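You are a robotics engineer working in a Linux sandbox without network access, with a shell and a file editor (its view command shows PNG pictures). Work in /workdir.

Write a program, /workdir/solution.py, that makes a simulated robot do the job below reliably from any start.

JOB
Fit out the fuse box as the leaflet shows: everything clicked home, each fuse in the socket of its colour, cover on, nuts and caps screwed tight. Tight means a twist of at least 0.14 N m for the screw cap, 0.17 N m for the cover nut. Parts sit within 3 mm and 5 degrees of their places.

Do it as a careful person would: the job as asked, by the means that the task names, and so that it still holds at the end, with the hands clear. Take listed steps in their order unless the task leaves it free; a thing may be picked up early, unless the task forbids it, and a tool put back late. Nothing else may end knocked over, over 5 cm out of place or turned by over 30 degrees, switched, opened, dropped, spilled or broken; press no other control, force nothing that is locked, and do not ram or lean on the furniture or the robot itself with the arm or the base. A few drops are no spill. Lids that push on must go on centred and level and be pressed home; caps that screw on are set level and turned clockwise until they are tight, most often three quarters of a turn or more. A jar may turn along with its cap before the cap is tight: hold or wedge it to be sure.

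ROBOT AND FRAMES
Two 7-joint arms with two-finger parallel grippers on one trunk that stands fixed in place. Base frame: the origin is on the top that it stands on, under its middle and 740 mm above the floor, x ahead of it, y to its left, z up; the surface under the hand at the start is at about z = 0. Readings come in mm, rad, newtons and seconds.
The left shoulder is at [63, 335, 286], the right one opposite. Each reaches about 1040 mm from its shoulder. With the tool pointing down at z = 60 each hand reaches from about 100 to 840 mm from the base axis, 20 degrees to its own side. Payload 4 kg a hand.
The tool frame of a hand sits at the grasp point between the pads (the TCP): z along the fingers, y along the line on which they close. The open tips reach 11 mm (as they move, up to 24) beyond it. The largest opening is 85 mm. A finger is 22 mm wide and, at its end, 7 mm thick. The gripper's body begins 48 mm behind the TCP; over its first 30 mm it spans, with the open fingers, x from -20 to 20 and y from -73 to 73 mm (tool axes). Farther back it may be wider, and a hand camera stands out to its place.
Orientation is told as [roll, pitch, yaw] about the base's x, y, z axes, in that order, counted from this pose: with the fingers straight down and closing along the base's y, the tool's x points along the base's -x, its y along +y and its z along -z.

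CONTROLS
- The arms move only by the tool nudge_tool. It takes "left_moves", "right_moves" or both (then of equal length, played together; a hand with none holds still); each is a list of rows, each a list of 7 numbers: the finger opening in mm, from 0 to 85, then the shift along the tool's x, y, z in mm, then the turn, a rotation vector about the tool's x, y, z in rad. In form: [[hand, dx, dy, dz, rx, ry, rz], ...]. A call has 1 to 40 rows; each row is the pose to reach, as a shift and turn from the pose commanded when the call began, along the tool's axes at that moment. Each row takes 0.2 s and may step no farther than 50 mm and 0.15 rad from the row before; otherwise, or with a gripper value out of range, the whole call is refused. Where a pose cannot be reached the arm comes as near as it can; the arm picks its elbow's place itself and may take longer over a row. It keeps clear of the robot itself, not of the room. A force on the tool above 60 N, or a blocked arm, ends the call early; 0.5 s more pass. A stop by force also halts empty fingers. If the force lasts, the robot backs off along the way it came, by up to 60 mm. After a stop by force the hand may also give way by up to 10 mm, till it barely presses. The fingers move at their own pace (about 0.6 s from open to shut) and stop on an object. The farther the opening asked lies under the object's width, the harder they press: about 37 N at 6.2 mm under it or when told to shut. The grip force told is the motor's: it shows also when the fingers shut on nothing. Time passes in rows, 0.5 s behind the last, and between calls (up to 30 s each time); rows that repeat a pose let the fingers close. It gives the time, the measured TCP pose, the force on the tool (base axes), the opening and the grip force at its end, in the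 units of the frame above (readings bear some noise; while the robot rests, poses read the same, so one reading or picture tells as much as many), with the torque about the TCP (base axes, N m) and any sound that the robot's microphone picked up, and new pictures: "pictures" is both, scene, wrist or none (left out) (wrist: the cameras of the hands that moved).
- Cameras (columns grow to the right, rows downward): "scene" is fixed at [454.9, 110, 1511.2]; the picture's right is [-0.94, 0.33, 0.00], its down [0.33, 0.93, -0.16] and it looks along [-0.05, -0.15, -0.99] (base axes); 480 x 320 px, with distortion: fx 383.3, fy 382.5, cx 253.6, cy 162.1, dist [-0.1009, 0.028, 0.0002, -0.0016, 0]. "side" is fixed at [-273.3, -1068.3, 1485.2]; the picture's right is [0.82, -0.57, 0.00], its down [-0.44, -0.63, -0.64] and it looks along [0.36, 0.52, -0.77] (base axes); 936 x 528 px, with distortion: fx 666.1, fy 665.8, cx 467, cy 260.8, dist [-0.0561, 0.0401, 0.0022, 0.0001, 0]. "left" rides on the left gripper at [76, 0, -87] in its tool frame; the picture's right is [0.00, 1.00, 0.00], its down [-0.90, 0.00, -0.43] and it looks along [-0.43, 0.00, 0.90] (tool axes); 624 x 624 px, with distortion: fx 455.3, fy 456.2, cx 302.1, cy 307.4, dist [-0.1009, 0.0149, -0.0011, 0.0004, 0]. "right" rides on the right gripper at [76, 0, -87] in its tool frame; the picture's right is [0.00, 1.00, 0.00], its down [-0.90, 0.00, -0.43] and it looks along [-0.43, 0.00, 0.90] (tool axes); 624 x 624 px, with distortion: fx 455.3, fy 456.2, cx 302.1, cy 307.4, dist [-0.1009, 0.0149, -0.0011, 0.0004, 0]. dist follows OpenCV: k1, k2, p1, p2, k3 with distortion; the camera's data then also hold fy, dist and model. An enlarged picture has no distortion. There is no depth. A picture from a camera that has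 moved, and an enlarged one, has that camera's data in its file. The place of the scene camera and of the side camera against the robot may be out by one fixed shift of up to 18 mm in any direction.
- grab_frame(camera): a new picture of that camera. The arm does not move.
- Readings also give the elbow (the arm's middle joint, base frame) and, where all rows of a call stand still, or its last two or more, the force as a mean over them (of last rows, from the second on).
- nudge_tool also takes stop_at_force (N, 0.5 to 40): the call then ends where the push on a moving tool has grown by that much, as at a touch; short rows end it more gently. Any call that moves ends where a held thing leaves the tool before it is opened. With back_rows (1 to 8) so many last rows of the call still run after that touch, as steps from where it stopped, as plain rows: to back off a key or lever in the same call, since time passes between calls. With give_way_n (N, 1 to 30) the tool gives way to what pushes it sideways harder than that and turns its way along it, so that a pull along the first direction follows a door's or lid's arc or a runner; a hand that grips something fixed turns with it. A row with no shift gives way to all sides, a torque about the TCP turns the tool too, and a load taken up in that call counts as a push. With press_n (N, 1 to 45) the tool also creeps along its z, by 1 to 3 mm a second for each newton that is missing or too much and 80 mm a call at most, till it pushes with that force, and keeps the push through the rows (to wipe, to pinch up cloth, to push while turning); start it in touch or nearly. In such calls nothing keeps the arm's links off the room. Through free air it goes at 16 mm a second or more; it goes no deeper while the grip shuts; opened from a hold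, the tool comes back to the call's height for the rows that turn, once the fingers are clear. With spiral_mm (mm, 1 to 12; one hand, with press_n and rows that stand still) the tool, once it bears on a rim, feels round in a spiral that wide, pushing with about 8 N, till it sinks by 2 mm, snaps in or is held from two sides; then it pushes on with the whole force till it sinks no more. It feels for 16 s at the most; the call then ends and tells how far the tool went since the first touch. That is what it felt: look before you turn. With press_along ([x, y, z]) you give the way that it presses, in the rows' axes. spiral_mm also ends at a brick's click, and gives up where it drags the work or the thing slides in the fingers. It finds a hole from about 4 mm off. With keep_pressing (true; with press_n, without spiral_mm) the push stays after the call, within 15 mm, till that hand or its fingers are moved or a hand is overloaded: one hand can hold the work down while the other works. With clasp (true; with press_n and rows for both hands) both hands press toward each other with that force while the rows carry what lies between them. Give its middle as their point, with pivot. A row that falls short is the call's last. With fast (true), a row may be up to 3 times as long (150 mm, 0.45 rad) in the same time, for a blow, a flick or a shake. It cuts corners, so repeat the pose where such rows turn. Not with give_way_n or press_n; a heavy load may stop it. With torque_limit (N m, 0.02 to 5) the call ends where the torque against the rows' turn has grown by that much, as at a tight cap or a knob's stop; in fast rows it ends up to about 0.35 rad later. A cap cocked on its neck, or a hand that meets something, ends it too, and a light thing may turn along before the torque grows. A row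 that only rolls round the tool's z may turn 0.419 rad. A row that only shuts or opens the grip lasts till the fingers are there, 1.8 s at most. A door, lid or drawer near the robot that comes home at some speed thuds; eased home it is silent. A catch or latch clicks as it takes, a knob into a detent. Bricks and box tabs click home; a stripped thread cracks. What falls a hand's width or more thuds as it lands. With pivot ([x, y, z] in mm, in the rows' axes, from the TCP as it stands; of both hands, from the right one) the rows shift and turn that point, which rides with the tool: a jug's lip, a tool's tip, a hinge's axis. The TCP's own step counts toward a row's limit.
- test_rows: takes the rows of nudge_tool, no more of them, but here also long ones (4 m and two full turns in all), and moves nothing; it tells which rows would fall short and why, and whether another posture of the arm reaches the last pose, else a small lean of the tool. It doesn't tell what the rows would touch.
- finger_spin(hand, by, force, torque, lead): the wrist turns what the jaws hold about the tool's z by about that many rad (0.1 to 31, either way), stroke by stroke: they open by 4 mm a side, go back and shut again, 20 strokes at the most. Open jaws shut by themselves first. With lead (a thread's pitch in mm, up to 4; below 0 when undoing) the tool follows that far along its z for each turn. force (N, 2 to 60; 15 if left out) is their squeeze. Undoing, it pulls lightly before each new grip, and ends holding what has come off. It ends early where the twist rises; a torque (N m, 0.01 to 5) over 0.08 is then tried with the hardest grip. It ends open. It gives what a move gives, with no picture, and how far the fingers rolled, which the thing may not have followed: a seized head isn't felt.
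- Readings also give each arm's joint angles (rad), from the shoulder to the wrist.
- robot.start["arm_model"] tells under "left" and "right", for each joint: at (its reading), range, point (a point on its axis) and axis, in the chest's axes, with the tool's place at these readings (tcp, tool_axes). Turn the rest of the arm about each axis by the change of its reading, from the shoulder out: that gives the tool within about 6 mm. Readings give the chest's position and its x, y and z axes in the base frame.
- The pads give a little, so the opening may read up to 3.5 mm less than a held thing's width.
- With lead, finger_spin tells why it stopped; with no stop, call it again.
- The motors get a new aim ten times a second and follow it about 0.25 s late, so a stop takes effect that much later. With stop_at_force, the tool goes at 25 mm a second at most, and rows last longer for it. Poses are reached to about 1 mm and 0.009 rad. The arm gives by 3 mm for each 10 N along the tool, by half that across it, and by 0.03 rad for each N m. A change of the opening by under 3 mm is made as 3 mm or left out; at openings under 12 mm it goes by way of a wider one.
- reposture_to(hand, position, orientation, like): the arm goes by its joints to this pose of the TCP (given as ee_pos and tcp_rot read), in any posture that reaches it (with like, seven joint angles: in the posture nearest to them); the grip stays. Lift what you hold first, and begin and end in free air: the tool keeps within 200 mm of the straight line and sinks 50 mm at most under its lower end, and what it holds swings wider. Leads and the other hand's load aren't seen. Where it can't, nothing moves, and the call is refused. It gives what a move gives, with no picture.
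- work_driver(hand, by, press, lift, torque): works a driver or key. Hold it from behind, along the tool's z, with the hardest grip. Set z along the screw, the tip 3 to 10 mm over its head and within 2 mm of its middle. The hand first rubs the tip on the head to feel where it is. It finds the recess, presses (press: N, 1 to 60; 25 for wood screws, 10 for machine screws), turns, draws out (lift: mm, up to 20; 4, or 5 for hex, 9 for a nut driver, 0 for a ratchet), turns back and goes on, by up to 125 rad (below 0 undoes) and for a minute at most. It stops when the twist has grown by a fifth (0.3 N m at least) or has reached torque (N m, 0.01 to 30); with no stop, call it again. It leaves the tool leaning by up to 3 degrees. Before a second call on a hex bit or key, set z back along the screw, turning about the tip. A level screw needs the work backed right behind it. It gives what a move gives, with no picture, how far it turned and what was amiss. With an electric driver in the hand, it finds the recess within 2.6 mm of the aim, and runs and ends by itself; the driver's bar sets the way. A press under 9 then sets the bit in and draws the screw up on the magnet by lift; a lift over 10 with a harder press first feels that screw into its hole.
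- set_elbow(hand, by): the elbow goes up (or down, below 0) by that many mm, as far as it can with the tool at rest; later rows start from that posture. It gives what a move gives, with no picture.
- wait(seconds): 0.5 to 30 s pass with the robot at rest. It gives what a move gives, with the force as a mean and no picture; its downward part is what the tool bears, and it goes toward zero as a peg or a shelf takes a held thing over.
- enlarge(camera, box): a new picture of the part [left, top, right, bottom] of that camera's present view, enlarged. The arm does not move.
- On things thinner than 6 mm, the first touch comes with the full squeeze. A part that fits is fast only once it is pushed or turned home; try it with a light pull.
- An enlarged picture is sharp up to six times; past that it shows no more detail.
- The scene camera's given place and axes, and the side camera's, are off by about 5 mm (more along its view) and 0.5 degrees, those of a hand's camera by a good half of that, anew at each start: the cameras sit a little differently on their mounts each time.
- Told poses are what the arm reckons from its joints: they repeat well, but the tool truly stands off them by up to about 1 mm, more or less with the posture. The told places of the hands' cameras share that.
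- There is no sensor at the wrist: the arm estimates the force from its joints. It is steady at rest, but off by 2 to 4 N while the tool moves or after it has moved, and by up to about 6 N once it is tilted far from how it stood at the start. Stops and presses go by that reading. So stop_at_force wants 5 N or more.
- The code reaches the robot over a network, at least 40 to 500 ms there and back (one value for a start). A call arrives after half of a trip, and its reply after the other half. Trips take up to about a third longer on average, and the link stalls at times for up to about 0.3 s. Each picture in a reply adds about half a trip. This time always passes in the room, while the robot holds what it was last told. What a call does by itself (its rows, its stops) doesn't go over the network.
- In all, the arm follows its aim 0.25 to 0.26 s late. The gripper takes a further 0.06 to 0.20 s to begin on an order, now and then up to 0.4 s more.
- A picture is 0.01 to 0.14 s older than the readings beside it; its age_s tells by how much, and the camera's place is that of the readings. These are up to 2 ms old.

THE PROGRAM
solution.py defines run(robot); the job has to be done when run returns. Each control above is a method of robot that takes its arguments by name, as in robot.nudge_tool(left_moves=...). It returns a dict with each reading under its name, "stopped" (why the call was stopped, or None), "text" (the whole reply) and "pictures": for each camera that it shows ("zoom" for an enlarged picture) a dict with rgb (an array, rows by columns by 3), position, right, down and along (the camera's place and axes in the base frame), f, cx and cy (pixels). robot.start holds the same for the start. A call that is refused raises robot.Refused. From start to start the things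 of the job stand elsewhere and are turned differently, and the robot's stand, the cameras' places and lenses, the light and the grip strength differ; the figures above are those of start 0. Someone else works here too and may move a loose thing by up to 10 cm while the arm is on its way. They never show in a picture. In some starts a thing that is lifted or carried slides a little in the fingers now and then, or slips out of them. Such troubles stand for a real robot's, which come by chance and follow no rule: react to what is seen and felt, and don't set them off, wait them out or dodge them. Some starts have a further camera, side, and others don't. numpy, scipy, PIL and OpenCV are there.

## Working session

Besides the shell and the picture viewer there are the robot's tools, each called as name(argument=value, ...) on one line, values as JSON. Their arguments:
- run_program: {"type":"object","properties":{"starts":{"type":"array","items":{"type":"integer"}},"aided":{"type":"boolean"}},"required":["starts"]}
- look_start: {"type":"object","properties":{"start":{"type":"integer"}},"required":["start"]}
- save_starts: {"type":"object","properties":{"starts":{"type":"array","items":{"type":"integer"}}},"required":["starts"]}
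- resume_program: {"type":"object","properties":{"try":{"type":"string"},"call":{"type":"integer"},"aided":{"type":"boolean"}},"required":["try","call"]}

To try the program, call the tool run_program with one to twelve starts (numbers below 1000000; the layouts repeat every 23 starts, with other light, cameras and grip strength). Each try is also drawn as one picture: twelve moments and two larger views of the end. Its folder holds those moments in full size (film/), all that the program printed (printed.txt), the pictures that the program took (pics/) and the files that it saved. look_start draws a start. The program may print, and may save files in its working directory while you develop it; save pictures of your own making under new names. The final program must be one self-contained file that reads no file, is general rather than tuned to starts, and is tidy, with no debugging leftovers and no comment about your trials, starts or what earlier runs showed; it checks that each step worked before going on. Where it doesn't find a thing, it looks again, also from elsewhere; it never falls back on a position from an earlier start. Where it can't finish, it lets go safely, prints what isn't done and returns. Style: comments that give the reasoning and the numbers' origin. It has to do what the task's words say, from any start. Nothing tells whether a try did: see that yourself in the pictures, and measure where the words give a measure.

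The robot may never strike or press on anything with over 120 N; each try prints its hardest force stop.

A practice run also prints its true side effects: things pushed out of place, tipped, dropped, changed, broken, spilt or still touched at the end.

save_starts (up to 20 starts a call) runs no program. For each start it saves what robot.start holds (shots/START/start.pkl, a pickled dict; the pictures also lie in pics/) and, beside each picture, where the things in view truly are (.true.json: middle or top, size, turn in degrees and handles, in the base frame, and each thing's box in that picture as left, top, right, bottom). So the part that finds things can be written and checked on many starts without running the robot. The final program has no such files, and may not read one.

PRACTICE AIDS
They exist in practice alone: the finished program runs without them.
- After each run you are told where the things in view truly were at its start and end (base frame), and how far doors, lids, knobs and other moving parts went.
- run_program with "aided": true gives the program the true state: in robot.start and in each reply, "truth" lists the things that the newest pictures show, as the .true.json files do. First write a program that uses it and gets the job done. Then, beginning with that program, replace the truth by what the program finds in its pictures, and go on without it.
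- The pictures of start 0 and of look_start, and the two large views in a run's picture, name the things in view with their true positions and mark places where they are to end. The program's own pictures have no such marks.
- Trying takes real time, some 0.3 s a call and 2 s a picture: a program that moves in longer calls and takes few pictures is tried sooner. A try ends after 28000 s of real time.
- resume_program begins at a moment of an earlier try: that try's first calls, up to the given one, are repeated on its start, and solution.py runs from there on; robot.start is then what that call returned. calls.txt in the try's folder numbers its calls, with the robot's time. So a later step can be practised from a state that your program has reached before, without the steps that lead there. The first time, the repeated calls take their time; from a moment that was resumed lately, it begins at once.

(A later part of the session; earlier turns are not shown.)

```bash
cd /workdir; wc -l src/*.py; cat src/a_head.py src/b_shapes.py src/c_hand.py
```

```text
   90 src/a_head.py
  201 src/b_shapes.py
  167 src/c_hand.py
  356 src/d_vision.py
  106 src/e_chain.py
   69 src/f_room.py
  151 src/g_arm.py
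  269 src/h_plan.py
  435 src/i_job.py
 1844 total
"""Fit out the fuse box as its leaflet shows.

The hand cameras survey the bench and find the box and the twenty loose parts by matching
models of them to the pictures.  Each part is then looked at again from close by, stood up
on a free spot if it lies on its side or is out of the right arm's reach, lined up over its
place in a picture that shows both, pressed or screwed home, and checked.

Units are mm, rad, N and s.  Poses are 4 x 4 matrices in the robot's base frame.
"""
import contextlib
import functools
import heapq
import itertools

import cv2
import numpy as np
from scipy.optimize import least_squares
from scipy.spatial.transform import Rotation

HANDS = ("left", "right")
UP = np.array([0.0, 0.0, 1.0])
CUBE = np.array(list(itertools.product((-1, 1), repeat=3)))
TOOL_DOWN = np.diag([-1.0, 1.0, -1.0])  # the tool's axes at roll = pitch = yaw = 0


# ------------------------------------------------------------------------------ geometry

def turn(axis, angle):
    """Rotation matrices about coordinate axis 0, 1 or 2; angle may be an array."""
    angle = np.asarray(angle, float)
    i, j = (axis + 1) % 3, (axis + 2) % 3
    R = np.zeros(angle.shape + (3, 3))
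    R[..., axis, axis] = 1
    R[..., i, i] = R[..., j, j] = np.cos(angle)
    R[..., j, i] = np.sin(angle)
    R[..., i, j] = -np.sin(angle)
    return R


def pose(position=(0, 0, 0), R=np.eye(3)):
    """Poses from positions and rotation matrices, either of which may be a stack."""
    position = np.asarray(position, float)
    T = np.zeros(np.broadcast_shapes(position.shape[:-1], R.shape[:-2]) + (4, 4))
    T[..., :3, :3], T[..., :3, 3], T[..., 3, 3] = R, position, 1
    return T


def inverse(T):
    return np.linalg.inv(T)


def placed(T, points):
    """Points of a body's own frame, in the frame in which it has the pose(s) T."""
    points = np.asarray(points, float)
    if points.ndim == 1:
        return T[..., :3, :3] @ points + T[..., :3, 3]
    return points @ np.swapaxes(T[..., :3, :3], -1, -2) + T[..., None, :3, 3]


def twisted(T, about, shift, rotvec):
    """T turned about a point and then shifted."""
    R = Rotation.from_rotvec(rotvec).as_matrix()
    return pose(about + shift - R @ about, R) @ T


def raised(T, height):
    return pose(np.multiply.outer(height, UP)) @ T


def angle_between(A, B):
    return Rotation.from_matrix(A[:3, :3].T @ B[:3, :3]).magnitude()


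def length(v):
    return np.linalg.norm(v, axis=-1)


def unit(v):
    return v / length(v)[..., None]


def ramp(x, low, high):
    """0 below low, 1 above high, linear between."""
    return np.clip((x - low) / (high - low), 0, 1)


def circle(count):
    return np.arange(count) * 2 * np.pi / count


# -------------------------------------------------------------------------------- shapes

# Colour classes.  YELLOW includes tan, and BRASS is yellow or glares; a HOLE in the cover is
# anything but white.
RED, GREEN, BLUE, YELLOW, WHITE, BLACK, BRASS, HOLE, ANY = range(9)
FILM = 0.1  # thickness given to labels and hole mouths, so that they count as solids


def span(size):
    """A (low, high) pair as it is, or a half width as the pair about zero."""
    return (-size, size) if np.isscalar(size) else size


def block(x, y, z, colour=ANY, at=(0, 0)):
    low, high = np.array([span(x), span(y), z], float).T
    return (low + high) / 2 + [*at, 0], (high - low) / 2, False, colour


def drum(radius, z, colour=ANY, at=(0, 0)):
    middle, half, _, _ = block(radius, radius, z, colour, at)
    return middle, half, True, colour


def film(z):
    return z, z + FILM


class Body:
    """A body made of upright blocks and drums."""

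    def __init__(self, solids):
        self.middle, self.half, self.is_drum, self.colour = map(np.array, zip(*solids))
        self.low, self.high = (self.middle - self.half).min(0), (self.middle + self.half).max(0)
        self.centre = (self.low + self.high) / 2
        self.radius = length(self.high - self.low) / 2

    def distances(self, points):
        """Signed distance of each point from each solid, negative inside."""
        d = np.abs(points[..., None, :] - self.middle)
        radial = np.hypot(d[..., 0], d[..., 1]) - self.half[:, 0]
        d = d - self.half
        dx = np.where(self.is_drum, radial, d[..., 0])
        dy = np.where(self.is_drum, -1e6, d[..., 1])
        outside = np.sqrt(sum(np.maximum(v, 0) ** 2 for v in (dx, dy, d[..., 2])))
        return outside + np.minimum(np.maximum(np.maximum(dx, dy), d[..., 2]), 0)

    def distance(self, points):
        return self.distances(points).min(-1)

    def corners(self):
        """For each solid, points whose convex hull it is."""
        can = np.vstack([turn(2, circle(12))[:, :, 0] + z * UP for z in (-1, 1)])
        return [m + h * (can if d else CUBE) for m, h, d in zip(self.middle, self.half, self.is_drum)]


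class Shape(Body):
    """A body with samples of its faces and edges, to be matched to pictures."""

    def __init__(self, solids):
        super().__init__(solids)
        self._sample_faces(self.radius / 6)  # a few hundred samples whatever the size
        self._sample_edges(min(self.radius / 12, 7))

    def _sample_faces(self, pitch):
        def cells(half):
            count = int(np.ceil(2 * half / pitch))
            return ((np.arange(count) + 0.5) * 2 / count - 1) * half

        rows = []  # position, normal, area, colour
        for middle, half, is_drum, colour in zip(self.middle, self.half, self.is_drum, self.colour):
            for axis, side in itertools.product([2] if is_drum else range(3), (-1, 1)):
                e = np.roll(np.eye(3), -axis, 0)
                a, b = e[1:] @ half
                grid = [(u, v) for u in cells(a) for v in cells(b)]
                rows += [[*(middle + side * half * e[0] + u * e[1] + v * e[2]), *(side * e[0]),
                          4 * a * b / len(grid), colour]
                         for u, v in grid if not is_drum or np.hypot(u, v) < a]
            if is_drum:
                heights = cells(half[2])
                rows += [[*(middle + half[0] * n + z * UP), *n,
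                          4 * np.pi * half[0] * half[2] / (16 * len(heights)), colour]
                         for n in turn(2, circle(16))[:, :, 0] for z in heights]
        rows = np.array(rows)
        bare = self.distance(rows[:, :3] + rows[:, 3:6] * FILM / 2) > 0
        rows = rows[bare & (rows[:, 6] > pitch * FILM * 2)]
        self.skin, self.normal, self.area = rows[:, :3], rows[:, 3:6], rows[:, 6]
        self.skin_colour = rows[:, 7].astype(int)

    def _sample_edges(self, pitch):
        rows = []  # position, direction
        for middle, half, is_drum in zip(self.middle, self.half, self.is_drum):
            levels = (-1, 1) if half[2] > FILM else (1,)
            if is_drum:
                count = max(12, int(2 * np.pi * half[0] / pitch))
                rows += [[*(middle + half[0] * R[:, 0] + z * half[2] * UP), *R[:, 1]]
                         for R in turn(2, circle(count)) for z in levels]
                continue
            for axis in range(3):
                e = np.roll(np.eye(3), -axis, 0)
                count = int(2 * half[axis] / pitch)
                for u, v, i in itertools.product((-1, 1), (-1, 1), range(count)):
                    corner = u * e[1] + v * e[2] + ((i + 0.5) * 2 / count - 1) * e[0]
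                    if axis == 2 or corner[2] in levels:
                        rows.append([*(middle + half * corner), *e[0]])
        rows = np.array(rows)
        # Where two solids meet there is no edge to be seen.
        self.edges = rows[(self.distances(rows[:, :3]) < FILM / 2).sum(1) == 1]
        self.edge_pitch = pitch

    def outline(self, eye):
        """Edge points and their directions, with the drums' contours as seen from eye."""
        rows = [self.edges]
        tall = self.is_drum & (self.half[:, 2] > 3)
        for middle, half in zip(self.middle[tall], self.half[tall]):
            dx, dy, _ = eye - middle
            graze = np.arccos(min(1, half[0] / np.hypot(dx, dy)))
            heights = np.arange(self.edge_pitch - half[2], half[2] - 1, self.edge_pitch)
            for n in turn(2, np.arctan2(dy, dx) + np.array([-graze, graze]))[:, :, 0]:
                points = middle + half[0] * n + heights[:, None] * UP
                rows.append(np.c_[points, np.tile(UP, (len(heights), 1))])
        rows = np.vstack(rows)
        return rows[:, :3], rows[:, 3:]


class Thing:
    """A body or shape at a pose."""

    def __init__(self, shape, T):
        self.shape, self.T = shape, T

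    @property
    def centre(self):
        return placed(self.T, self.shape.centre)

    def distance(self, points, enough):
        """Distance of points from the thing; exact only where it is less than enough."""
        local = placed(inverse(self.T), points)
        d = length(np.maximum(np.maximum(self.shape.low - local, local - self.shape.high), 0))
        near = d < enough
        if near.any():
            d[near] = self.shape.distance(local[near])
        return d


# All sizes below were measured by fitting these models to close pictures from several sides
# and by touch.  The box's frame has its origin on the bench under the box's middle, x to the
# right and y toward the sockets, as in the leaflet's view from above.
FLOOR = 16.0
RAIL_Y = -50.0
SLOT_PITCH = 38.55
POCKET_X = 103.0
GROMMET_AT = [(x, 20) for x in (-58, 0, 58)]
SOCKET_AT = [(x, 66) for x in (-87, -29, 29, 87)]
STUD_AT = [(x, 18) for x in (-110, 110)]
LABEL_Y = 38.0  # the sockets' colour labels, on the floor and on the cover

BOX = Shape(
    [block(144.7, 117.7, (0, 11)), block(126.2, 101.2, (11, FLOOR)),
     block(81.5, 17, (FLOOR, 22.8), at=(0, RAIL_Y))]
    + [block(1.2, 101.2, (FLOOR, 25), at=(x, 0)) for x in (-125, 125)]
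    + [block(123.8, 1.2, (FLOOR, 25), at=(0, y)) for y in (-100, 100)]
    + [s for x in (-POCKET_X, POCKET_X) for s in (
        block(9.66, 34.6, (FLOOR, 21.3), at=(x, RAIL_Y)),
        block(7.55, 32.5, film(21.3), at=(x, RAIL_Y)))]
    + [s for at in GROMMET_AT for s in (
        drum(12.2, (FLOOR, 21.7), at=at), drum(9.2, film(21.7), at=at))]
    + [s for at in SOCKET_AT for s in (
        block(21.75, 21.75, (FLOOR, 35.3), at=at), drum(18.07, (35.3, 71.7), at=at),
        drum(15.17, film(71.7), at=at), block(11, 4.5, film(FLOOR), at=(at[0], LABEL_Y)))]
    + [s for at in STUD_AT for s in (drum(6, (FLOOR, 65.8), at=at), drum(2.5, (65.8, 78.9), at=at))])

COVER = Shape(
    [block(130.5, 105.5, (0, 51.5), WHITE), block(35, 7, (51.5, 70), WHITE, (0, 10)),
     block(77.9, 23.5, film(51.5), HOLE, (0, RAIL_Y))]
    + [drum(19.2, film(51.5), HOLE, at) for at in SOCKET_AT]
    + [drum(3.8, film(51.5), HOLE, at) for at in STUD_AT]
    + [block(9, 4, film(51.5), ANY, (x, LABEL_Y)) for x, _ in SOCKET_AT])

GROMMET = Shape([drum(8.8, (0, 5), BLACK), drum(12.5, (5, 17), BLACK),
                 drum(8.5, (17, 21.5), BLACK), drum(5.7, (21.5, 26), BLACK)])
NUT = Shape([drum(8, (0, 2), YELLOW), drum(12.4, (2, 12.6), YELLOW), drum(3.7, film(12.6))])
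CAP = Shape([drum(14, (0, 9), YELLOW), drum(17, (9, 31), WHITE), drum(14, (31, 34), WHITE),
             drum(5.3, film(34))])


def fuse_shape(colour):
    return Shape([drum(6, (0, 5)), drum(8, (5, 10), colour), drum(10.4, (10, 45.7), colour),
                  drum(7, (45.7, 49.7)), drum(4.4, film(49.7), colour)])


def bar_shape(colour):
    screws = [drum(3, film(26), at=(0, y)) for y in range(-24, 25, 8)]
    return Shape([block(7, 32, (0, 20), colour), block(4.5, 29, (20, 26), BRASS), *screws])


def module_shape(colour, control):
    """A rail module; its lever, knob or grille marks the front, toward -y."""
    return Shape([block(18, (-41, -18.2), (0, 4.5), colour), block(18, (18.2, 41), (0, 4.5), colour),
                  block(18, 41, (4.5, 45), colour), block(18, 22.5, (45, 67), colour), control])


# ------------------------------------------------------------------- the hand and its grips

PAD_HALF_WIDTH = 11.0
WIDEST = 85.0


def tip_reach(opening):
    """How far the fingertips stand beyond the TCP.  They swing on 57 mm links, which gives
    the stated 11 mm when wide open and 24 mm at most."""
    return np.sqrt(57.15 ** 2 - (opening / 2 - 6) ** 2) - 32.98


@functools.lru_cache(100)
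def hand_balls(opening, padding=0):
    """The gripper and its camera as balls (x, y, z, radius) in the tool's frame, measured
    from pictures that one hand took of the other.  padding swells all but the fingers."""
    y, tip = opening / 2, tip_reach(opening)
    knuckle, crank = np.array([y + 25.5, tip - 51]), np.array([61, -86 + 1.2 * (tip - 11)])
    finger = ([(x, y + 3.5, tip - 3.5, 3.5) for x in (-8, 0, 8)]
              + [(x, y + 6.5, tip - back, 6.5) for x in (-5.5, 5.5) for back in (12, 22, 32)]
              + [(x, y + 8, tip - 44, 7) for x in (-12.5, 12.5)]
              + [(x, *knuckle, 6.5) for x in (-7.5, 0, 7.5)]
              + [(x, *(knuckle + share * (crank - knuckle)), 9) for x in (-6, 6) for share in (0.35, 0.7)]
              + [(0, y + 16, tip - 49, 9), (0, 52, -76, 17), (0, 22, -68, 21), (0, 20, -95, 25), (57, 26, -150, 22)])
    mirrored = [(x, -y, z, r) for x, y, z, r in finger]
    body = [(-38, 0, -100, 20), (48, 0, -102, 18), (80, 0, -98, 21), (57, 0, -150, 22)]
    wrist = [(0, 0, z, 41) for z in range(-125, -280, -35)]
    balls = np.array(finger + mirrored + body + wrist, float)
    balls[balls[:, 3] > 15, 3] += padding
    return balls


class Grip:
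    """A way to hold a part: the tool's pose in the part's frame, and the opening there."""

    def __init__(self, T, width, fits):
        self.T, self.width = T, width
        self.fits = fits  # whether the part can be put into the box in this grip


def grips_across(shape, axis, faces, fit_tips=None):
    """Grips that close along one of the part's axes on two faces of a block, in steps of 15
    degrees round that axis.

    The pads go as deep as they can while their corners stay 1.5 mm inside the block: then the
    part can lie on any of its sides with the fingers clear of the bench.  Straight from above,
    with the tips at the height fit_tips, is the grip in which it goes into the box.
    """
    middle, half, _, _ = faces
    closing, width, grips = np.eye(3)[axis], 2 * half[axis], []
    for along in np.round(turn(axis, circle(24))[:, :, (axis + 1) % 3], 9):
        tips = middle + np.sign(along) * (half - PAD_HALF_WIDTH * np.abs(np.cross(closing, along)) - 1.5)
        fits = along[2] == -1 and fit_tips is not None
        if fits:
            tips[2] = fit_tips
        # More than 46 mm behind the tips the fingers' links close in on the part.
        tips -= along * max(0, ((tips - shape.skin) @ along).max() - 46)
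        for y in (closing, -closing):
            T = pose(tips - tip_reach(width) * along, np.c_[np.cross(y, along), y, along])
            balls = hand_balls(width + 1)
            if (shape.distance(placed(T, balls[:, :3])) > balls[:, 3]).all():
                grips.append(Grip(T, width, fits))
    return grips


UPRIGHT, UPSIDE_DOWN = np.eye(3), turn(1, np.pi)
ON_SIDES = [turn(1, np.pi / 2), turn(1, -np.pi / 2)]
ON_ENDS = [turn(0, np.pi / 2), turn(0, -np.pi / 2)]


class Kind:
    """A kind of loose part.

    rests: the ways in which it can lie on the bench.
    symmetry: how many turns about its axis leave it the same (24 stands for round).
    The heights of its foot in the box are: hover, clear of all that it could meet if off
    centre; entered, under which it has surely found its hole; and seat, when it is home.
    push is the force that takes it there, unless it has a thread with a pitch and a torque.
    """

    def __init__(self, name, count, shape, colour, rests, symmetry, grips,
                 hover, entered, seat, push, clicks=False, pitch=0, torque=0):
        self.name, self.count, self.shape, self.colour = name, count, shape, colour
        self.symmetry, self.is_round, self.grips = symmetry, symmetry > 2, grips
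        self.hover, self.entered, self.seat = hover, entered, seat
        self.push, self.clicks, self.pitch, self.torque = push, clicks, pitch, torque
        # Each rest as a pose with the middle over the origin and the lowest point on the bench.
        corners = np.vstack(shape.corners())
        self.rests = [pose([*-(R @ shape.centre)[:2], -(corners @ R[2]).min()], R) for R in rests]
        outer = shape.edges[::len(shape.edges) // 60 + 1, :3]
        self.balls = np.c_[outer, np.full(len(outer), shape.radius / 20)]  # for keeping it clear

    def __str__(self):
        return self.name

    def equivalents(self, T):
        """The poses in which it looks as it does in the pose T."""
        return T @ pose(R=turn(2, circle(self.symmetry)))


def round_kind(name, count, shape, colour, width, floor, fit_tips, **home):
    grips = grips_across(shape, 1, block(width / 2, width / 2, (floor, shape.high[2])), fit_tips)
    # Every other grip is the one before it with the part turned half round.
    return Kind(name, count, shape, colour, [UPRIGHT, ON_SIDES[0], UPSIDE_DOWN], 24, grips[::2], **home)


def bar_kind(name, colour):
    shape = bar_shape(colour)
    # The pocket's wall comes up to 5 mm of the bar's height; the tips stay 3 mm over it.
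    grips = (grips_across(shape, 0, block(7, 20, (0, 20)), fit_tips=8)
             + grips_across(shape, 1, block(7, 32, (0, 20))) + grips_across(shape, 2, block(7, 20, (0, 26))))
    return Kind(name, 1, shape, colour, [UPRIGHT, ON_SIDES[0], ON_ENDS[0], UPSIDE_DOWN], 2, grips,
                hover=34, entered=19.3, seat=FLOOR + 0.6, push=32, clicks=True)


def module_kind(name, colour, control):
    shape = module_shape(colour, control)
    # Between its neighbours a module can only be held by its nose, just over the shoulders.
    # The other grips, by its sides or by a shoulder, also keep off the lever.
    grips = (grips_across(shape, 1, block(18, 22.5, (45, 67)), fit_tips=47)
             + grips_across(shape, 0, block(18, 18, (12, 50)))
             + [grip for y in (-36, 36) for grip in grips_across(shape, 2, block(18, 10, (0, 45), at=(0, y)))])
    return Kind(name, 1, shape, colour, [UPRIGHT, *ON_SIDES, *ON_ENDS, UPSIDE_DOWN], 1, grips,
                hover=102, entered=22, seat=19, push=28, clicks=True)


def lever(colour):
    return block(15, 3.5, (67, 76), colour, (0, -10.5))


GROMMET_KIND = round_kind("grommet", 3, GROMMET, BLACK, 25, 0, 9,
                          hover=32, entered=19.5, seat=FLOOR + 0.6, push=32, clicks=True)
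NEUTRAL_BAR, EARTH_BAR = bar_kind("neutral bar", BLUE), bar_kind("earth bar", GREEN)
MODULES = [  # from left to right, as in the leaflet
    module_kind("main switch", RED, lever(BLACK)),
    module_kind("earth-leakage breaker", WHITE, lever(BLUE)),
    module_kind("timer", BLACK, drum(7.5, (67, 73), WHITE, (0, -8))),
    module_kind("bell transformer", YELLOW, block(13, 8, film(67), ANY, (0, -11)))]
FUSES = {colour: round_kind(name + " fuse", 1, fuse_shape(colour), colour, 21, 14, 35.5,
                            hover=82, entered=40.5, seat=38, push=8)
         for colour, name in ((GREEN, "green"), (RED, "red"), (BLUE, "blue"), (YELLOW, "yellow"))}
COVER_KIND = Kind("cover", 1, COVER, WHITE, [UPRIGHT], 1,
                  grips_across(COVER, 1, block(15, 7, (52, 70), at=(0, 10)), fit_tips=54),
                  hover=104, entered=19, seat=16.8, push=15)
NUT_KIND = round_kind("nut", 2, NUT, YELLOW, 24.7, 0, 3.5,
                      hover=89, entered=76.8, seat=68.6, push=6, pitch=1.25, torque=0.25)
CAP_KIND = round_kind("cap", 4, CAP, WHITE, 34, 0, 14,
                      hover=98, entered=73, seat=62, push=6, pitch=3, torque=0.21)
KINDS = [GROMMET_KIND, EARTH_BAR, NEUTRAL_BAR, *MODULES, *FUSES.values(), COVER_KIND, NUT_KIND, CAP_KIND]


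class Part(Thing):
    def __init__(self, kind, T, quality=0.0):
        super().__init__(kind.shape, T)
        self.kind, self.quality = kind, quality
        self.installed = False
        self.doubted = False  # if it isn't at T any more, or may not be

    @property
    def weight(self):
        """How much it counts against another match at the same place."""
        return np.inf if self.installed else self.quality * self.shape.radius

    def overlaps(self, other):
        return min(a.distance(b.centre[None], 6)[0] for a, b in ((self, other), (other, self))) < 6
```

```bash
cd /workdir; cat src/d_vision.py
```

```text
# -------------------------------------------------------------------------------- vision

class Camera:
    """What has been learnt about one hand's camera."""

    def __init__(self):
        self.mount = np.eye(4)  # its true pose relative to the told one
        self.wood_tints = []

    def colours(self, rgb):
        """For each colour class, how well each pixel fits it (0 to 1), and the same for wood.

        Exposure and colour cast vary, so the bench's wood is the reference.  In log ratios,
        red = log R/G and blue = log B/G, wood lies at (0.25, -0.31) from a neutral grey; the
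        limits are set between the spreads of the parts' faces in pictures of all lightings.
        """
        r, g, b = np.moveaxis(np.log(cv2.GaussianBlur(rgb.astype(np.float32), (0, 0), 0.8) + 3), 2, 0)
        red, blue = r - g, b - g
        woody = (red > 0.17) & (red < 0.45) & (np.abs(red + blue + 0.07) < 0.12) & (g > 3.4)
        if woody.mean() > 0.15 or not self.wood_tints:
            self.wood_tints.append([np.median(red[woody]), np.median(blue[woody])])
        tint = np.median(self.wood_tints, 0).astype(np.float32)
        red, blue = red - tint[0] + 0.25, blue - tint[1] - 0.31
        warmth, yellowness = red - blue, -red - blue
        wood = (np.abs(warmth - 0.56) < 0.2) & (np.abs(yellowness - 0.06) < 0.09) & (g > 3.2)
        light = g - np.median(g[wood] if wood.mean() > 0.02 else g - 0.6)

        maps = np.full((ANY + 1,) + g.shape, 0.5, np.float32)
        maps[RED] = ramp(red, 0.36, 0.5) * ramp(-yellowness, 0.12, 0.3)
        # Green blurred into wood is a dark olive; bright pixels of that hue are glaring brass.
        olive = ramp(yellowness, 0.11, 0.19) * ramp(-red, -0.12, -0.02) * ramp(-light, -0.3, -0.1)
        maps[GREEN] = np.maximum(ramp(-red, 0.08, 0.2) * ramp(-blue, -0.02, 0.12), olive)
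        maps[BLUE] = ramp(blue, 0.06, 0.18)
        maps[YELLOW] = ramp(yellowness, 0.11, 0.19) * ramp(red, -0.16, -0.06)
        plain = 1 - maps[:WHITE].max(0)
        grey = plain * ramp(-warmth, -0.4, -0.25)
        # A white part's shaded sides are grey: they count neither for it nor against it.
        maps[WHITE] = grey * (0.5 + 0.5 * ramp(light, 0.05, 0.4))
        maps[BLACK] = np.maximum(grey * ramp(-light, -0.45, -0.15), plain * ramp(-light, 0.7, 1.1))
        maps[BRASS] = np.maximum(maps[YELLOW], plain * ramp(light, 0.5, 0.75))
        maps[HOLE] = 1 - maps[WHITE]
        # Blur, shade and glare spoil a colour, so only wood counts fully against it.
        maps[:WHITE] = np.maximum(maps[:WHITE], 0.35 * ~wood)
        return maps, wood


def camera_pose(picture):
    axes = np.c_[picture["right"], picture["down"], picture["along"]]
    return pose(picture["position"], Rotation.from_matrix(axes).as_matrix())


class View:
    """One picture, undistorted.  in_front are the robot's own balls at that moment."""

    def __init__(self, picture, camera, in_front):
        self.focal = np.array([picture["f"], picture["fy"]])
        self.middle = np.array([picture["cx"], picture["cy"]])
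        K = np.array([[self.focal[0], 0, self.middle[0]], [0, self.focal[1], self.middle[1]], [0, 0, 1]])
        rgb = cv2.undistort(picture["rgb"], K, np.array(picture["dist"]))
        self.size = np.array(rgb.shape[1::-1])
        self.smooth = cv2.GaussianBlur(rgb.astype(np.float32), (0, 0), 0.7)
        self.maps, self.wood = camera.colours(rgb)
        self.told = camera_pose(picture)
        self.camera, self.in_front = camera, in_front
        self.blocked = np.zeros(rgb.shape[:2], np.uint8)
        sphere = unit(np.array([p for p in itertools.product((-1, 0, 1), repeat=3) if any(p)]))
        for ball in in_front:
            self.paint(self.blocked, ball[:3] + (ball[3] * 1.05 + 0.5) * sphere)

    @property
    def T(self):
        return self.told @ self.camera.mount

    @property
    def eye(self):
        return self.T[:3, 3]

    def depth(self, points):
        return (points - self.eye) @ self.T[:3, 2]

    def project(self, points):
        T = self.T
        local = (points - T[:3, 3]) @ T[:3, :3]
        return local[..., :2] / np.maximum(local[..., 2:], 1) * self.focal + self.middle

    def on_level(self, pixels, height):
        """Where the rays through pixels come down to a height."""
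        xy = (np.asarray(pixels, float) - self.middle) / self.focal
        rays = np.concatenate([xy, np.ones(xy.shape[:-1] + (1,))], -1) @ self.T[:3, :3].T
        return self.eye + rays * (height - self.eye[2]) / np.minimum(rays[..., 2:], -1e-3)

    def lookup(self, pixels):
        """Array indices of pixels, and whether they lie in the picture."""
        inside = ((pixels > 2) & (pixels < self.size - 3)).all(-1)
        ij = np.clip(pixels + 0.5, 0, self.size - 1).astype(int)
        return (ij[..., 1], ij[..., 0]), inside

    def open_to(self, points):
        """Whether points are in the picture and not behind the robot."""
        index, inside = self.lookup(self.project(points))
        return inside & (self.blocked[index] == 0)

    def paint(self, mask, points):
        """Fill the picture of the convex hull of points."""
        points = points[self.depth(points) > 15]
        if len(points) > 2:
            pixels = np.clip(self.project(points), -5000, 5000).round().astype(np.int32)
            cv2.fillConvexPoly(mask, cv2.convexHull(pixels), 1)

    def outline_mask(self, things):
        """Mask of the pixels that show one of things, and two more all round for the blur."""
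        mask = np.zeros_like(self.blocked)
        for thing in things:
            for corners in thing.shape.corners():
                self.paint(mask, placed(thing.T, corners))
        return cv2.dilate(mask, np.ones((5, 5), np.uint8))

    def taken_by(self, things):
        """Mask of the pixels that show the robot or one of things."""
        return (self.outline_mask(things) | self.blocked) > 0

    def shows_bare(self, thing):
        """Whether there is bare wood where a thing should appear."""
        points = placed(thing.T, thing.shape.skin)
        return (self.open_to(points) & self.wood[self.lookup(self.project(points))[0]]).mean() > 0.8

    def unhidden(self, points, things):
        """Whether the lines of sight to points pass all things, tried at growing steps."""
        steps = np.array([1.5, 3, 5, 8, 12, 17, 23, 30, 39, 50, 63, 80, 100])
        probes = points[:, None] + unit(self.eye - points)[:, None] * steps[:, None]
        seen = self.open_to(points)
        for thing in things:
            seen[seen] = thing.distance(probes[seen], 0.01).min(1, initial=1) > -0.05
        return seen

    def edges_across(self, pixels, normals, reach):
        """The contrast along normals at half-pixel steps, out to reach on both sides and one
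        step more.  It is relative to the brightness there; grain stays under 0.04."""
        line = pixels[:, None] + np.arange(-reach - 1, reach + 1.01, 0.5)[:, None] * normals[:, None]
        along = normals[:, None, ::-1] * [1, -1]
        profile = np.mean([cv2.remap(self.smooth, (line + o * along).astype(np.float32), None,
                                     cv2.INTER_LINEAR) for o in (-1.5, 0, 1.5)], 0)
        return length(profile[:, 2:] - profile[:, :-2]) / (profile.mean((1, 2)) + 25)[:, None]


ON_BENCH = np.array([20, 20, 0.4, 1e-4, 1e-4, 0.5])  # spreads for fit_edges: shifts, then turns
LEVEL = np.array([10, 10, 3, 0.004, 0.004, 0.05])
LOOSE = np.array([10, 10, 10, 0.3, 0.3, 0.3])


SCATTER = np.vstack([np.zeros(6), np.random.default_rng(0).normal(size=(700, 6))])


def edge_profiles(views, shape, T, reach, others, axes):
    """For the shape's visible edge points: by how many pixels each moves across its edge for
    shifts along and turns about axes, and the pictures' contrast across the edge."""
    centre, rates, contrasts = placed(T, shape.centre), [np.zeros((0, 6))], [np.zeros((0, 4 * reach + 3))]
    for view in views:
        points, directions = shape.outline(placed(inverse(T), view.eye))
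        points, directions = placed(T, points), directions @ T[:3, :3].T
        seen = view.unhidden(points, [Thing(shape, T), *others])
        # Edges that crowd together in the picture count once.
        kept = np.flatnonzero(seen)[np.unique(view.project(points[seen]) // 3, axis=0, return_index=True)[1]]
        points, directions = points[kept], directions[kept]
        if len(points) >= 8:
            pixels = view.project(points)
            normals = unit(view.project(points + 0.1 * directions) - pixels + 1e-9)[:, ::-1] * [1, -1]
            motions = [*axes.T, *(np.cross(a, points - centre) for a in axes.T)]
            rates.append(np.transpose([((view.project(points + 1e-4 * m) - pixels) * normals).sum(1) * 1e4
                                       for m in motions]))
            contrasts.append(view.edges_across(pixels, normals, reach))
    return np.vstack(rates), np.vstack(contrasts)


def best_motion(rates, peaks, reach, spread):
    """The motion within reach that lays the most edge points on peaks of contrast, found by
    trying many at ever finer scales.  Going for the nearest peaks would mix up parallel edges."""
    best, scale = np.zeros(6), np.minimum(spread, 0.5 * reach / (np.sqrt((rates ** 2).mean(0)) + 1e-9))
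    for shrink in (1, 0.4, 0.15):
        width = int(shrink * reach / 3) * 2 + 3
        ridges = cv2.GaussianBlur(cv2.dilate(peaks, np.ones((1, width), np.uint8)), (width + 2, 1), 0)
        tries = best + shrink * scale * SCATTER
        steps = np.clip(2 * (rates @ tries.T + reach) + 0.5, 0, 4 * reach).astype(int)
        scores = np.take_along_axis(ridges, steps, 1).mean(0) - 0.001 * ((tries / spread) ** 2).sum(1)
        best = tries[scores.argmax()]
    return best


def fit_edges(views, shape, T, spread, reach, others=(), axes=np.eye(3)):
    """Move a shape so that its edges lie on those of the pictures, up to reach pixels away.

    spread is how far it may be from T, as standard deviations along and about axes.
    Returns the pose and the share of its visible edges that were found within a pixel.
    """
    moved, support = np.zeros(6), 0.0
    for stage, reach in enumerate((int(reach), 3, 2, 2)):
        rates, contrast = edge_profiles(views, shape, T, reach, others, axes)
        if len(rates) == 0:
            return T, 0.0
        before, here, after = contrast[:, :-2], contrast[:, 1:-1], contrast[:, 2:]
        # Capped, so that a few glaring edges don't outweigh many plain ones.
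        peaks = np.where((here >= after) & (here > before), np.minimum(here, 0.2), 0)
        if stage == 0:
            step = best_motion(rates, peaks, reach, spread)
        else:
            steps = np.arange(-reach, reach + 0.01, 0.5)
            at = np.arange(len(peaks)), (peaks * np.exp(-1.4 * (steps / reach) ** 2)).argmax(1)
            bend = np.minimum(before[at] - 2 * here[at] + after[at], -1e-9)
            offsets, found = steps[at[1]] + 0.25 * (before[at] - after[at]) / bend, peaks[at] > 0.05
            # The edges' errors go together, so all of them count as one reading good to 0.15 px.
            step, weight = np.zeros(6), 1 / (0.15 ** 2 * len(rates))
            for scale in (reach, reach / 2, reach / 3, reach / 4):
                w = weight * found / (1 + ((offsets - rates @ step) / scale) ** 2) ** 2
                step = np.linalg.solve(rates.T * w @ rates + np.diag(spread ** -2.0),
                                       rates.T * w @ offsets - moved / spread ** 2)
            support = np.mean(found & (np.abs(offsets - rates @ step) < 1))
        moved += step
        T = twisted(T, placed(T, shape.centre), axes @ step[:3], axes @ step[3:])
    return T, support


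def colour_match(view, shape, T, ignored):
    """For poses T: by how many pixels the shape's colours outweigh other ones where it would
    appear, how many of its pixels can be judged, and how many it covers."""
    points = placed(T, shape.skin)
    normals = shape.normal @ np.swapaxes(T[..., :3, :3], -1, -2)
    facing = np.maximum((normals * (view.eye - points)).sum(-1), 0)
    area = shape.area * facing * view.focal.prod() / np.maximum(view.depth(points), 20) ** 3
    # The light comes from above: the colours of upright faces are less sure.
    area = area * (0.5 + 0.5 * np.maximum(normals[..., 2], 0)) * (shape.skin_colour != ANY)
    index, inside = view.lookup(view.project(points))
    judged = area * (inside & ~ignored[index])
    fit = 2 * view.maps[(shape.skin_colour, *index)] - 1
    return (judged * fit).sum(-1), judged.sum(-1), area.sum(-1)


def blobs(mask, smallest):
    """The pixels (column, row) of each connected patch of at least the smallest area."""
    count, labels, stats, _ = cv2.connectedComponentsWithStats(mask.astype(np.uint8))
    return [np.argwhere(labels == i)[:, ::-1] for i in range(1, count) if stats[i, 4] >= smallest]


def seeds(view, kind, ignored, wanted):
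    """Points over the bench where a patch of its colour suggests a part of this kind."""
    mask = cv2.morphologyEx(((view.maps[kind.colour] > 0.55) & ~ignored).astype(np.uint8),
                            cv2.MORPH_OPEN, np.ones((2, 2), np.uint8))
    size = np.sort(kind.shape.high - kind.shape.low)
    places = []
    for patch in blobs(mask, 15):
        points = view.on_level(patch, size[0] / 2)
        points = points[wanted(points)]
        if len(points) == 0:
            continue
        area = len(points) * (view.depth(points.mean(0)) / view.focal[0]) ** 2
        if area < 0.15 * size[0] * size[1] or area > 12 * size[1] * size[2]:
            continue
        # A patch too large for one part may be several that touch: try it cell by cell.
        pitch = 1e5 if area < 1.8 * size[1] * size[2] else 0.8 * size[1]
        _, cell, counts = np.unique((points[:, :2] - points[:, :2].min(0)) // pitch, axis=0,
                                    return_inverse=True, return_counts=True)
        places += [points[cell.ravel() == i].mean(0)
                   for i in np.flatnonzero(counts > 0.3 * counts.max())]
    return places


def match_at(view, kind, place, ignored, others, least_seen):
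    """The part of this kind that best explains the picture round a point, with the number of
    pixels that it explains; or (None, 0).  least_seen is the share of it that must show."""
    shape, candidates = kind.shape, []
    around = np.array([(x, y, 0) for x in (-1, 0, 1) for y in (-1, 0, 1)])
    ray = place - view.eye
    for rest in kind.rests:
        spins = not (kind.is_round and abs(rest[2, 2]) > 0.9)
        at = (view.eye + ray * (placed(rest, shape.centre)[2] - view.eye[2]) / ray[2]) * [1, 1, 0]
        # Each half turn is tried by itself, since most parts look much alike from both ends.
        for yaws in np.split(circle(24), 2) if spins else [np.zeros(1)]:
            best_at, stride = at, 0.25 * shape.radius
            for halving in range(5):
                T = pose((best_at + stride * around)[:, None], turn(2, yaws)) @ rest
                scores = colour_match(view, shape, T, ignored)[0]
                i, j = np.unravel_index(scores.argmax(), scores.shape)
                best_at, stride = best_at + stride * around[i], stride * 0.55
                yaws = yaws[j] + np.array([0, -0.17, 0.17] if spins else [0]) * 0.6 ** halving
            # From afar a part on its head looks like one on its foot, which is far more common.
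            odds = 1 if rest[2, 2] > -0.9 else 0.8 if length(ray) < 300 else 0.5
            candidates.append((odds * scores[i, j], odds, T[i, j]))
    best, most = None, 0
    for score, odds, T in candidates:
        if score < max(10, 0.6 * max(c[0] for c in candidates)):
            continue
        reach = np.clip(6 * view.focal[0] / view.depth(T[:3, 3]), 4, 20)  # 6 mm
        T, support = fit_edges([view], shape, T, ON_BENCH, reach, others)
        score, judged, whole = colour_match(view, shape, T, ignored)
        explained = odds * score * support ** 2
        if judged > least_seen * whole and explained > most:
            best, most = Part(kind, T, support * ramp(score / judged, 0.05, 0.45)), explained
    return best, most


def stands_alone(view, part, ignored):
    """Whether there is mostly bare wood round a part, so that it isn't a piece of something
    larger.  What can't be seen counts half."""
    inner = view.outline_mask([part])
    ring = np.argwhere(cv2.dilate(np.pad(inner, 3), np.ones((7, 7), np.uint8)) > np.pad(inner, 3)) - 3
    index, inside = view.lookup(ring[:, ::-1])
    return inside.mean() > 0.9 and np.where(ignored[index], 0.5, ~view.wood[index]).mean() < 0.22


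GOOD = 0.5  # true matches come out over 0.6, chance ones under 0.4


def find_parts(view, kinds, known, wanted, least=GOOD):
    """Parts of these kinds that lie on the bench in a picture, apart from the known things.
    wanted tells for points whether to search there; least is the quality asked for."""
    ignored = view.taken_by(known)
    matches = [match_at(view, kind, place, ignored, known, 0.7)
               for kind in kinds for place in seeds(view, kind, ignored, wanted)]
    parts = []
    for part, _ in sorted(matches, key=lambda m: -m[1]):
        if part and part.quality > least and stands_alone(view, part, ignored):
            _, judged, whole = colour_match(view, part.shape, part.T, ignored)
            if judged > 0.6 * whole:  # else a better match has explained these pixels
                parts.append(part)
                ignored = ignored | view.taken_by([part])
    return parts


def find_box(view):
    """The box's pose, by the blue and green floors of its two bar pockets; or None."""
    def pockets(colour):
        return [view.on_level(patch, FLOOR).mean(0) for patch in
                blobs(cv2.dilate(((view.maps[colour] > 0.5) & (view.blocked == 0)).astype(np.uint8),
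                                 np.ones((5, 5), np.uint8)), 200)]

    best, most = None, GOOD
    for blue, green in itertools.product(pockets(BLUE), pockets(GREEN)):
        if abs(length(green - blue) - 2 * POCKET_X) < 14:
            R = turn(2, np.arctan2(*(green - blue)[1::-1]))
            T = pose(((green + blue) / 2 - RAIL_Y * R[:, 1]) * [1, 1, 0], R)
            T, support = fit_edges([view], BOX, T, LEVEL * [1, 1, 2, 1, 1, 1], 12)
            if support > most:
                best, most = T, support
    return best


def read_labels(views, box):
    """The colours of the sockets from left to right, by the labels in front of them."""
    patch = np.array(list(itertools.product(range(-10, 11, 2), (-3, 0, 3), [FLOOR + 0.3])))
    scores = np.zeros((len(SOCKET_AT), ANY + 1))
    for view, (i, (x, _)) in itertools.product(views, enumerate(SOCKET_AT)):
        points = placed(box, patch + [x, LABEL_Y, 0])
        points = points[view.unhidden(points, [Thing(BOX, box)])]
        scores[i] += view.maps[(slice(None), *view.lookup(view.project(points))[0])].sum(1)
    return max(itertools.permutations(FUSES), key=lambda order: scores[range(len(order)), order].sum())
```

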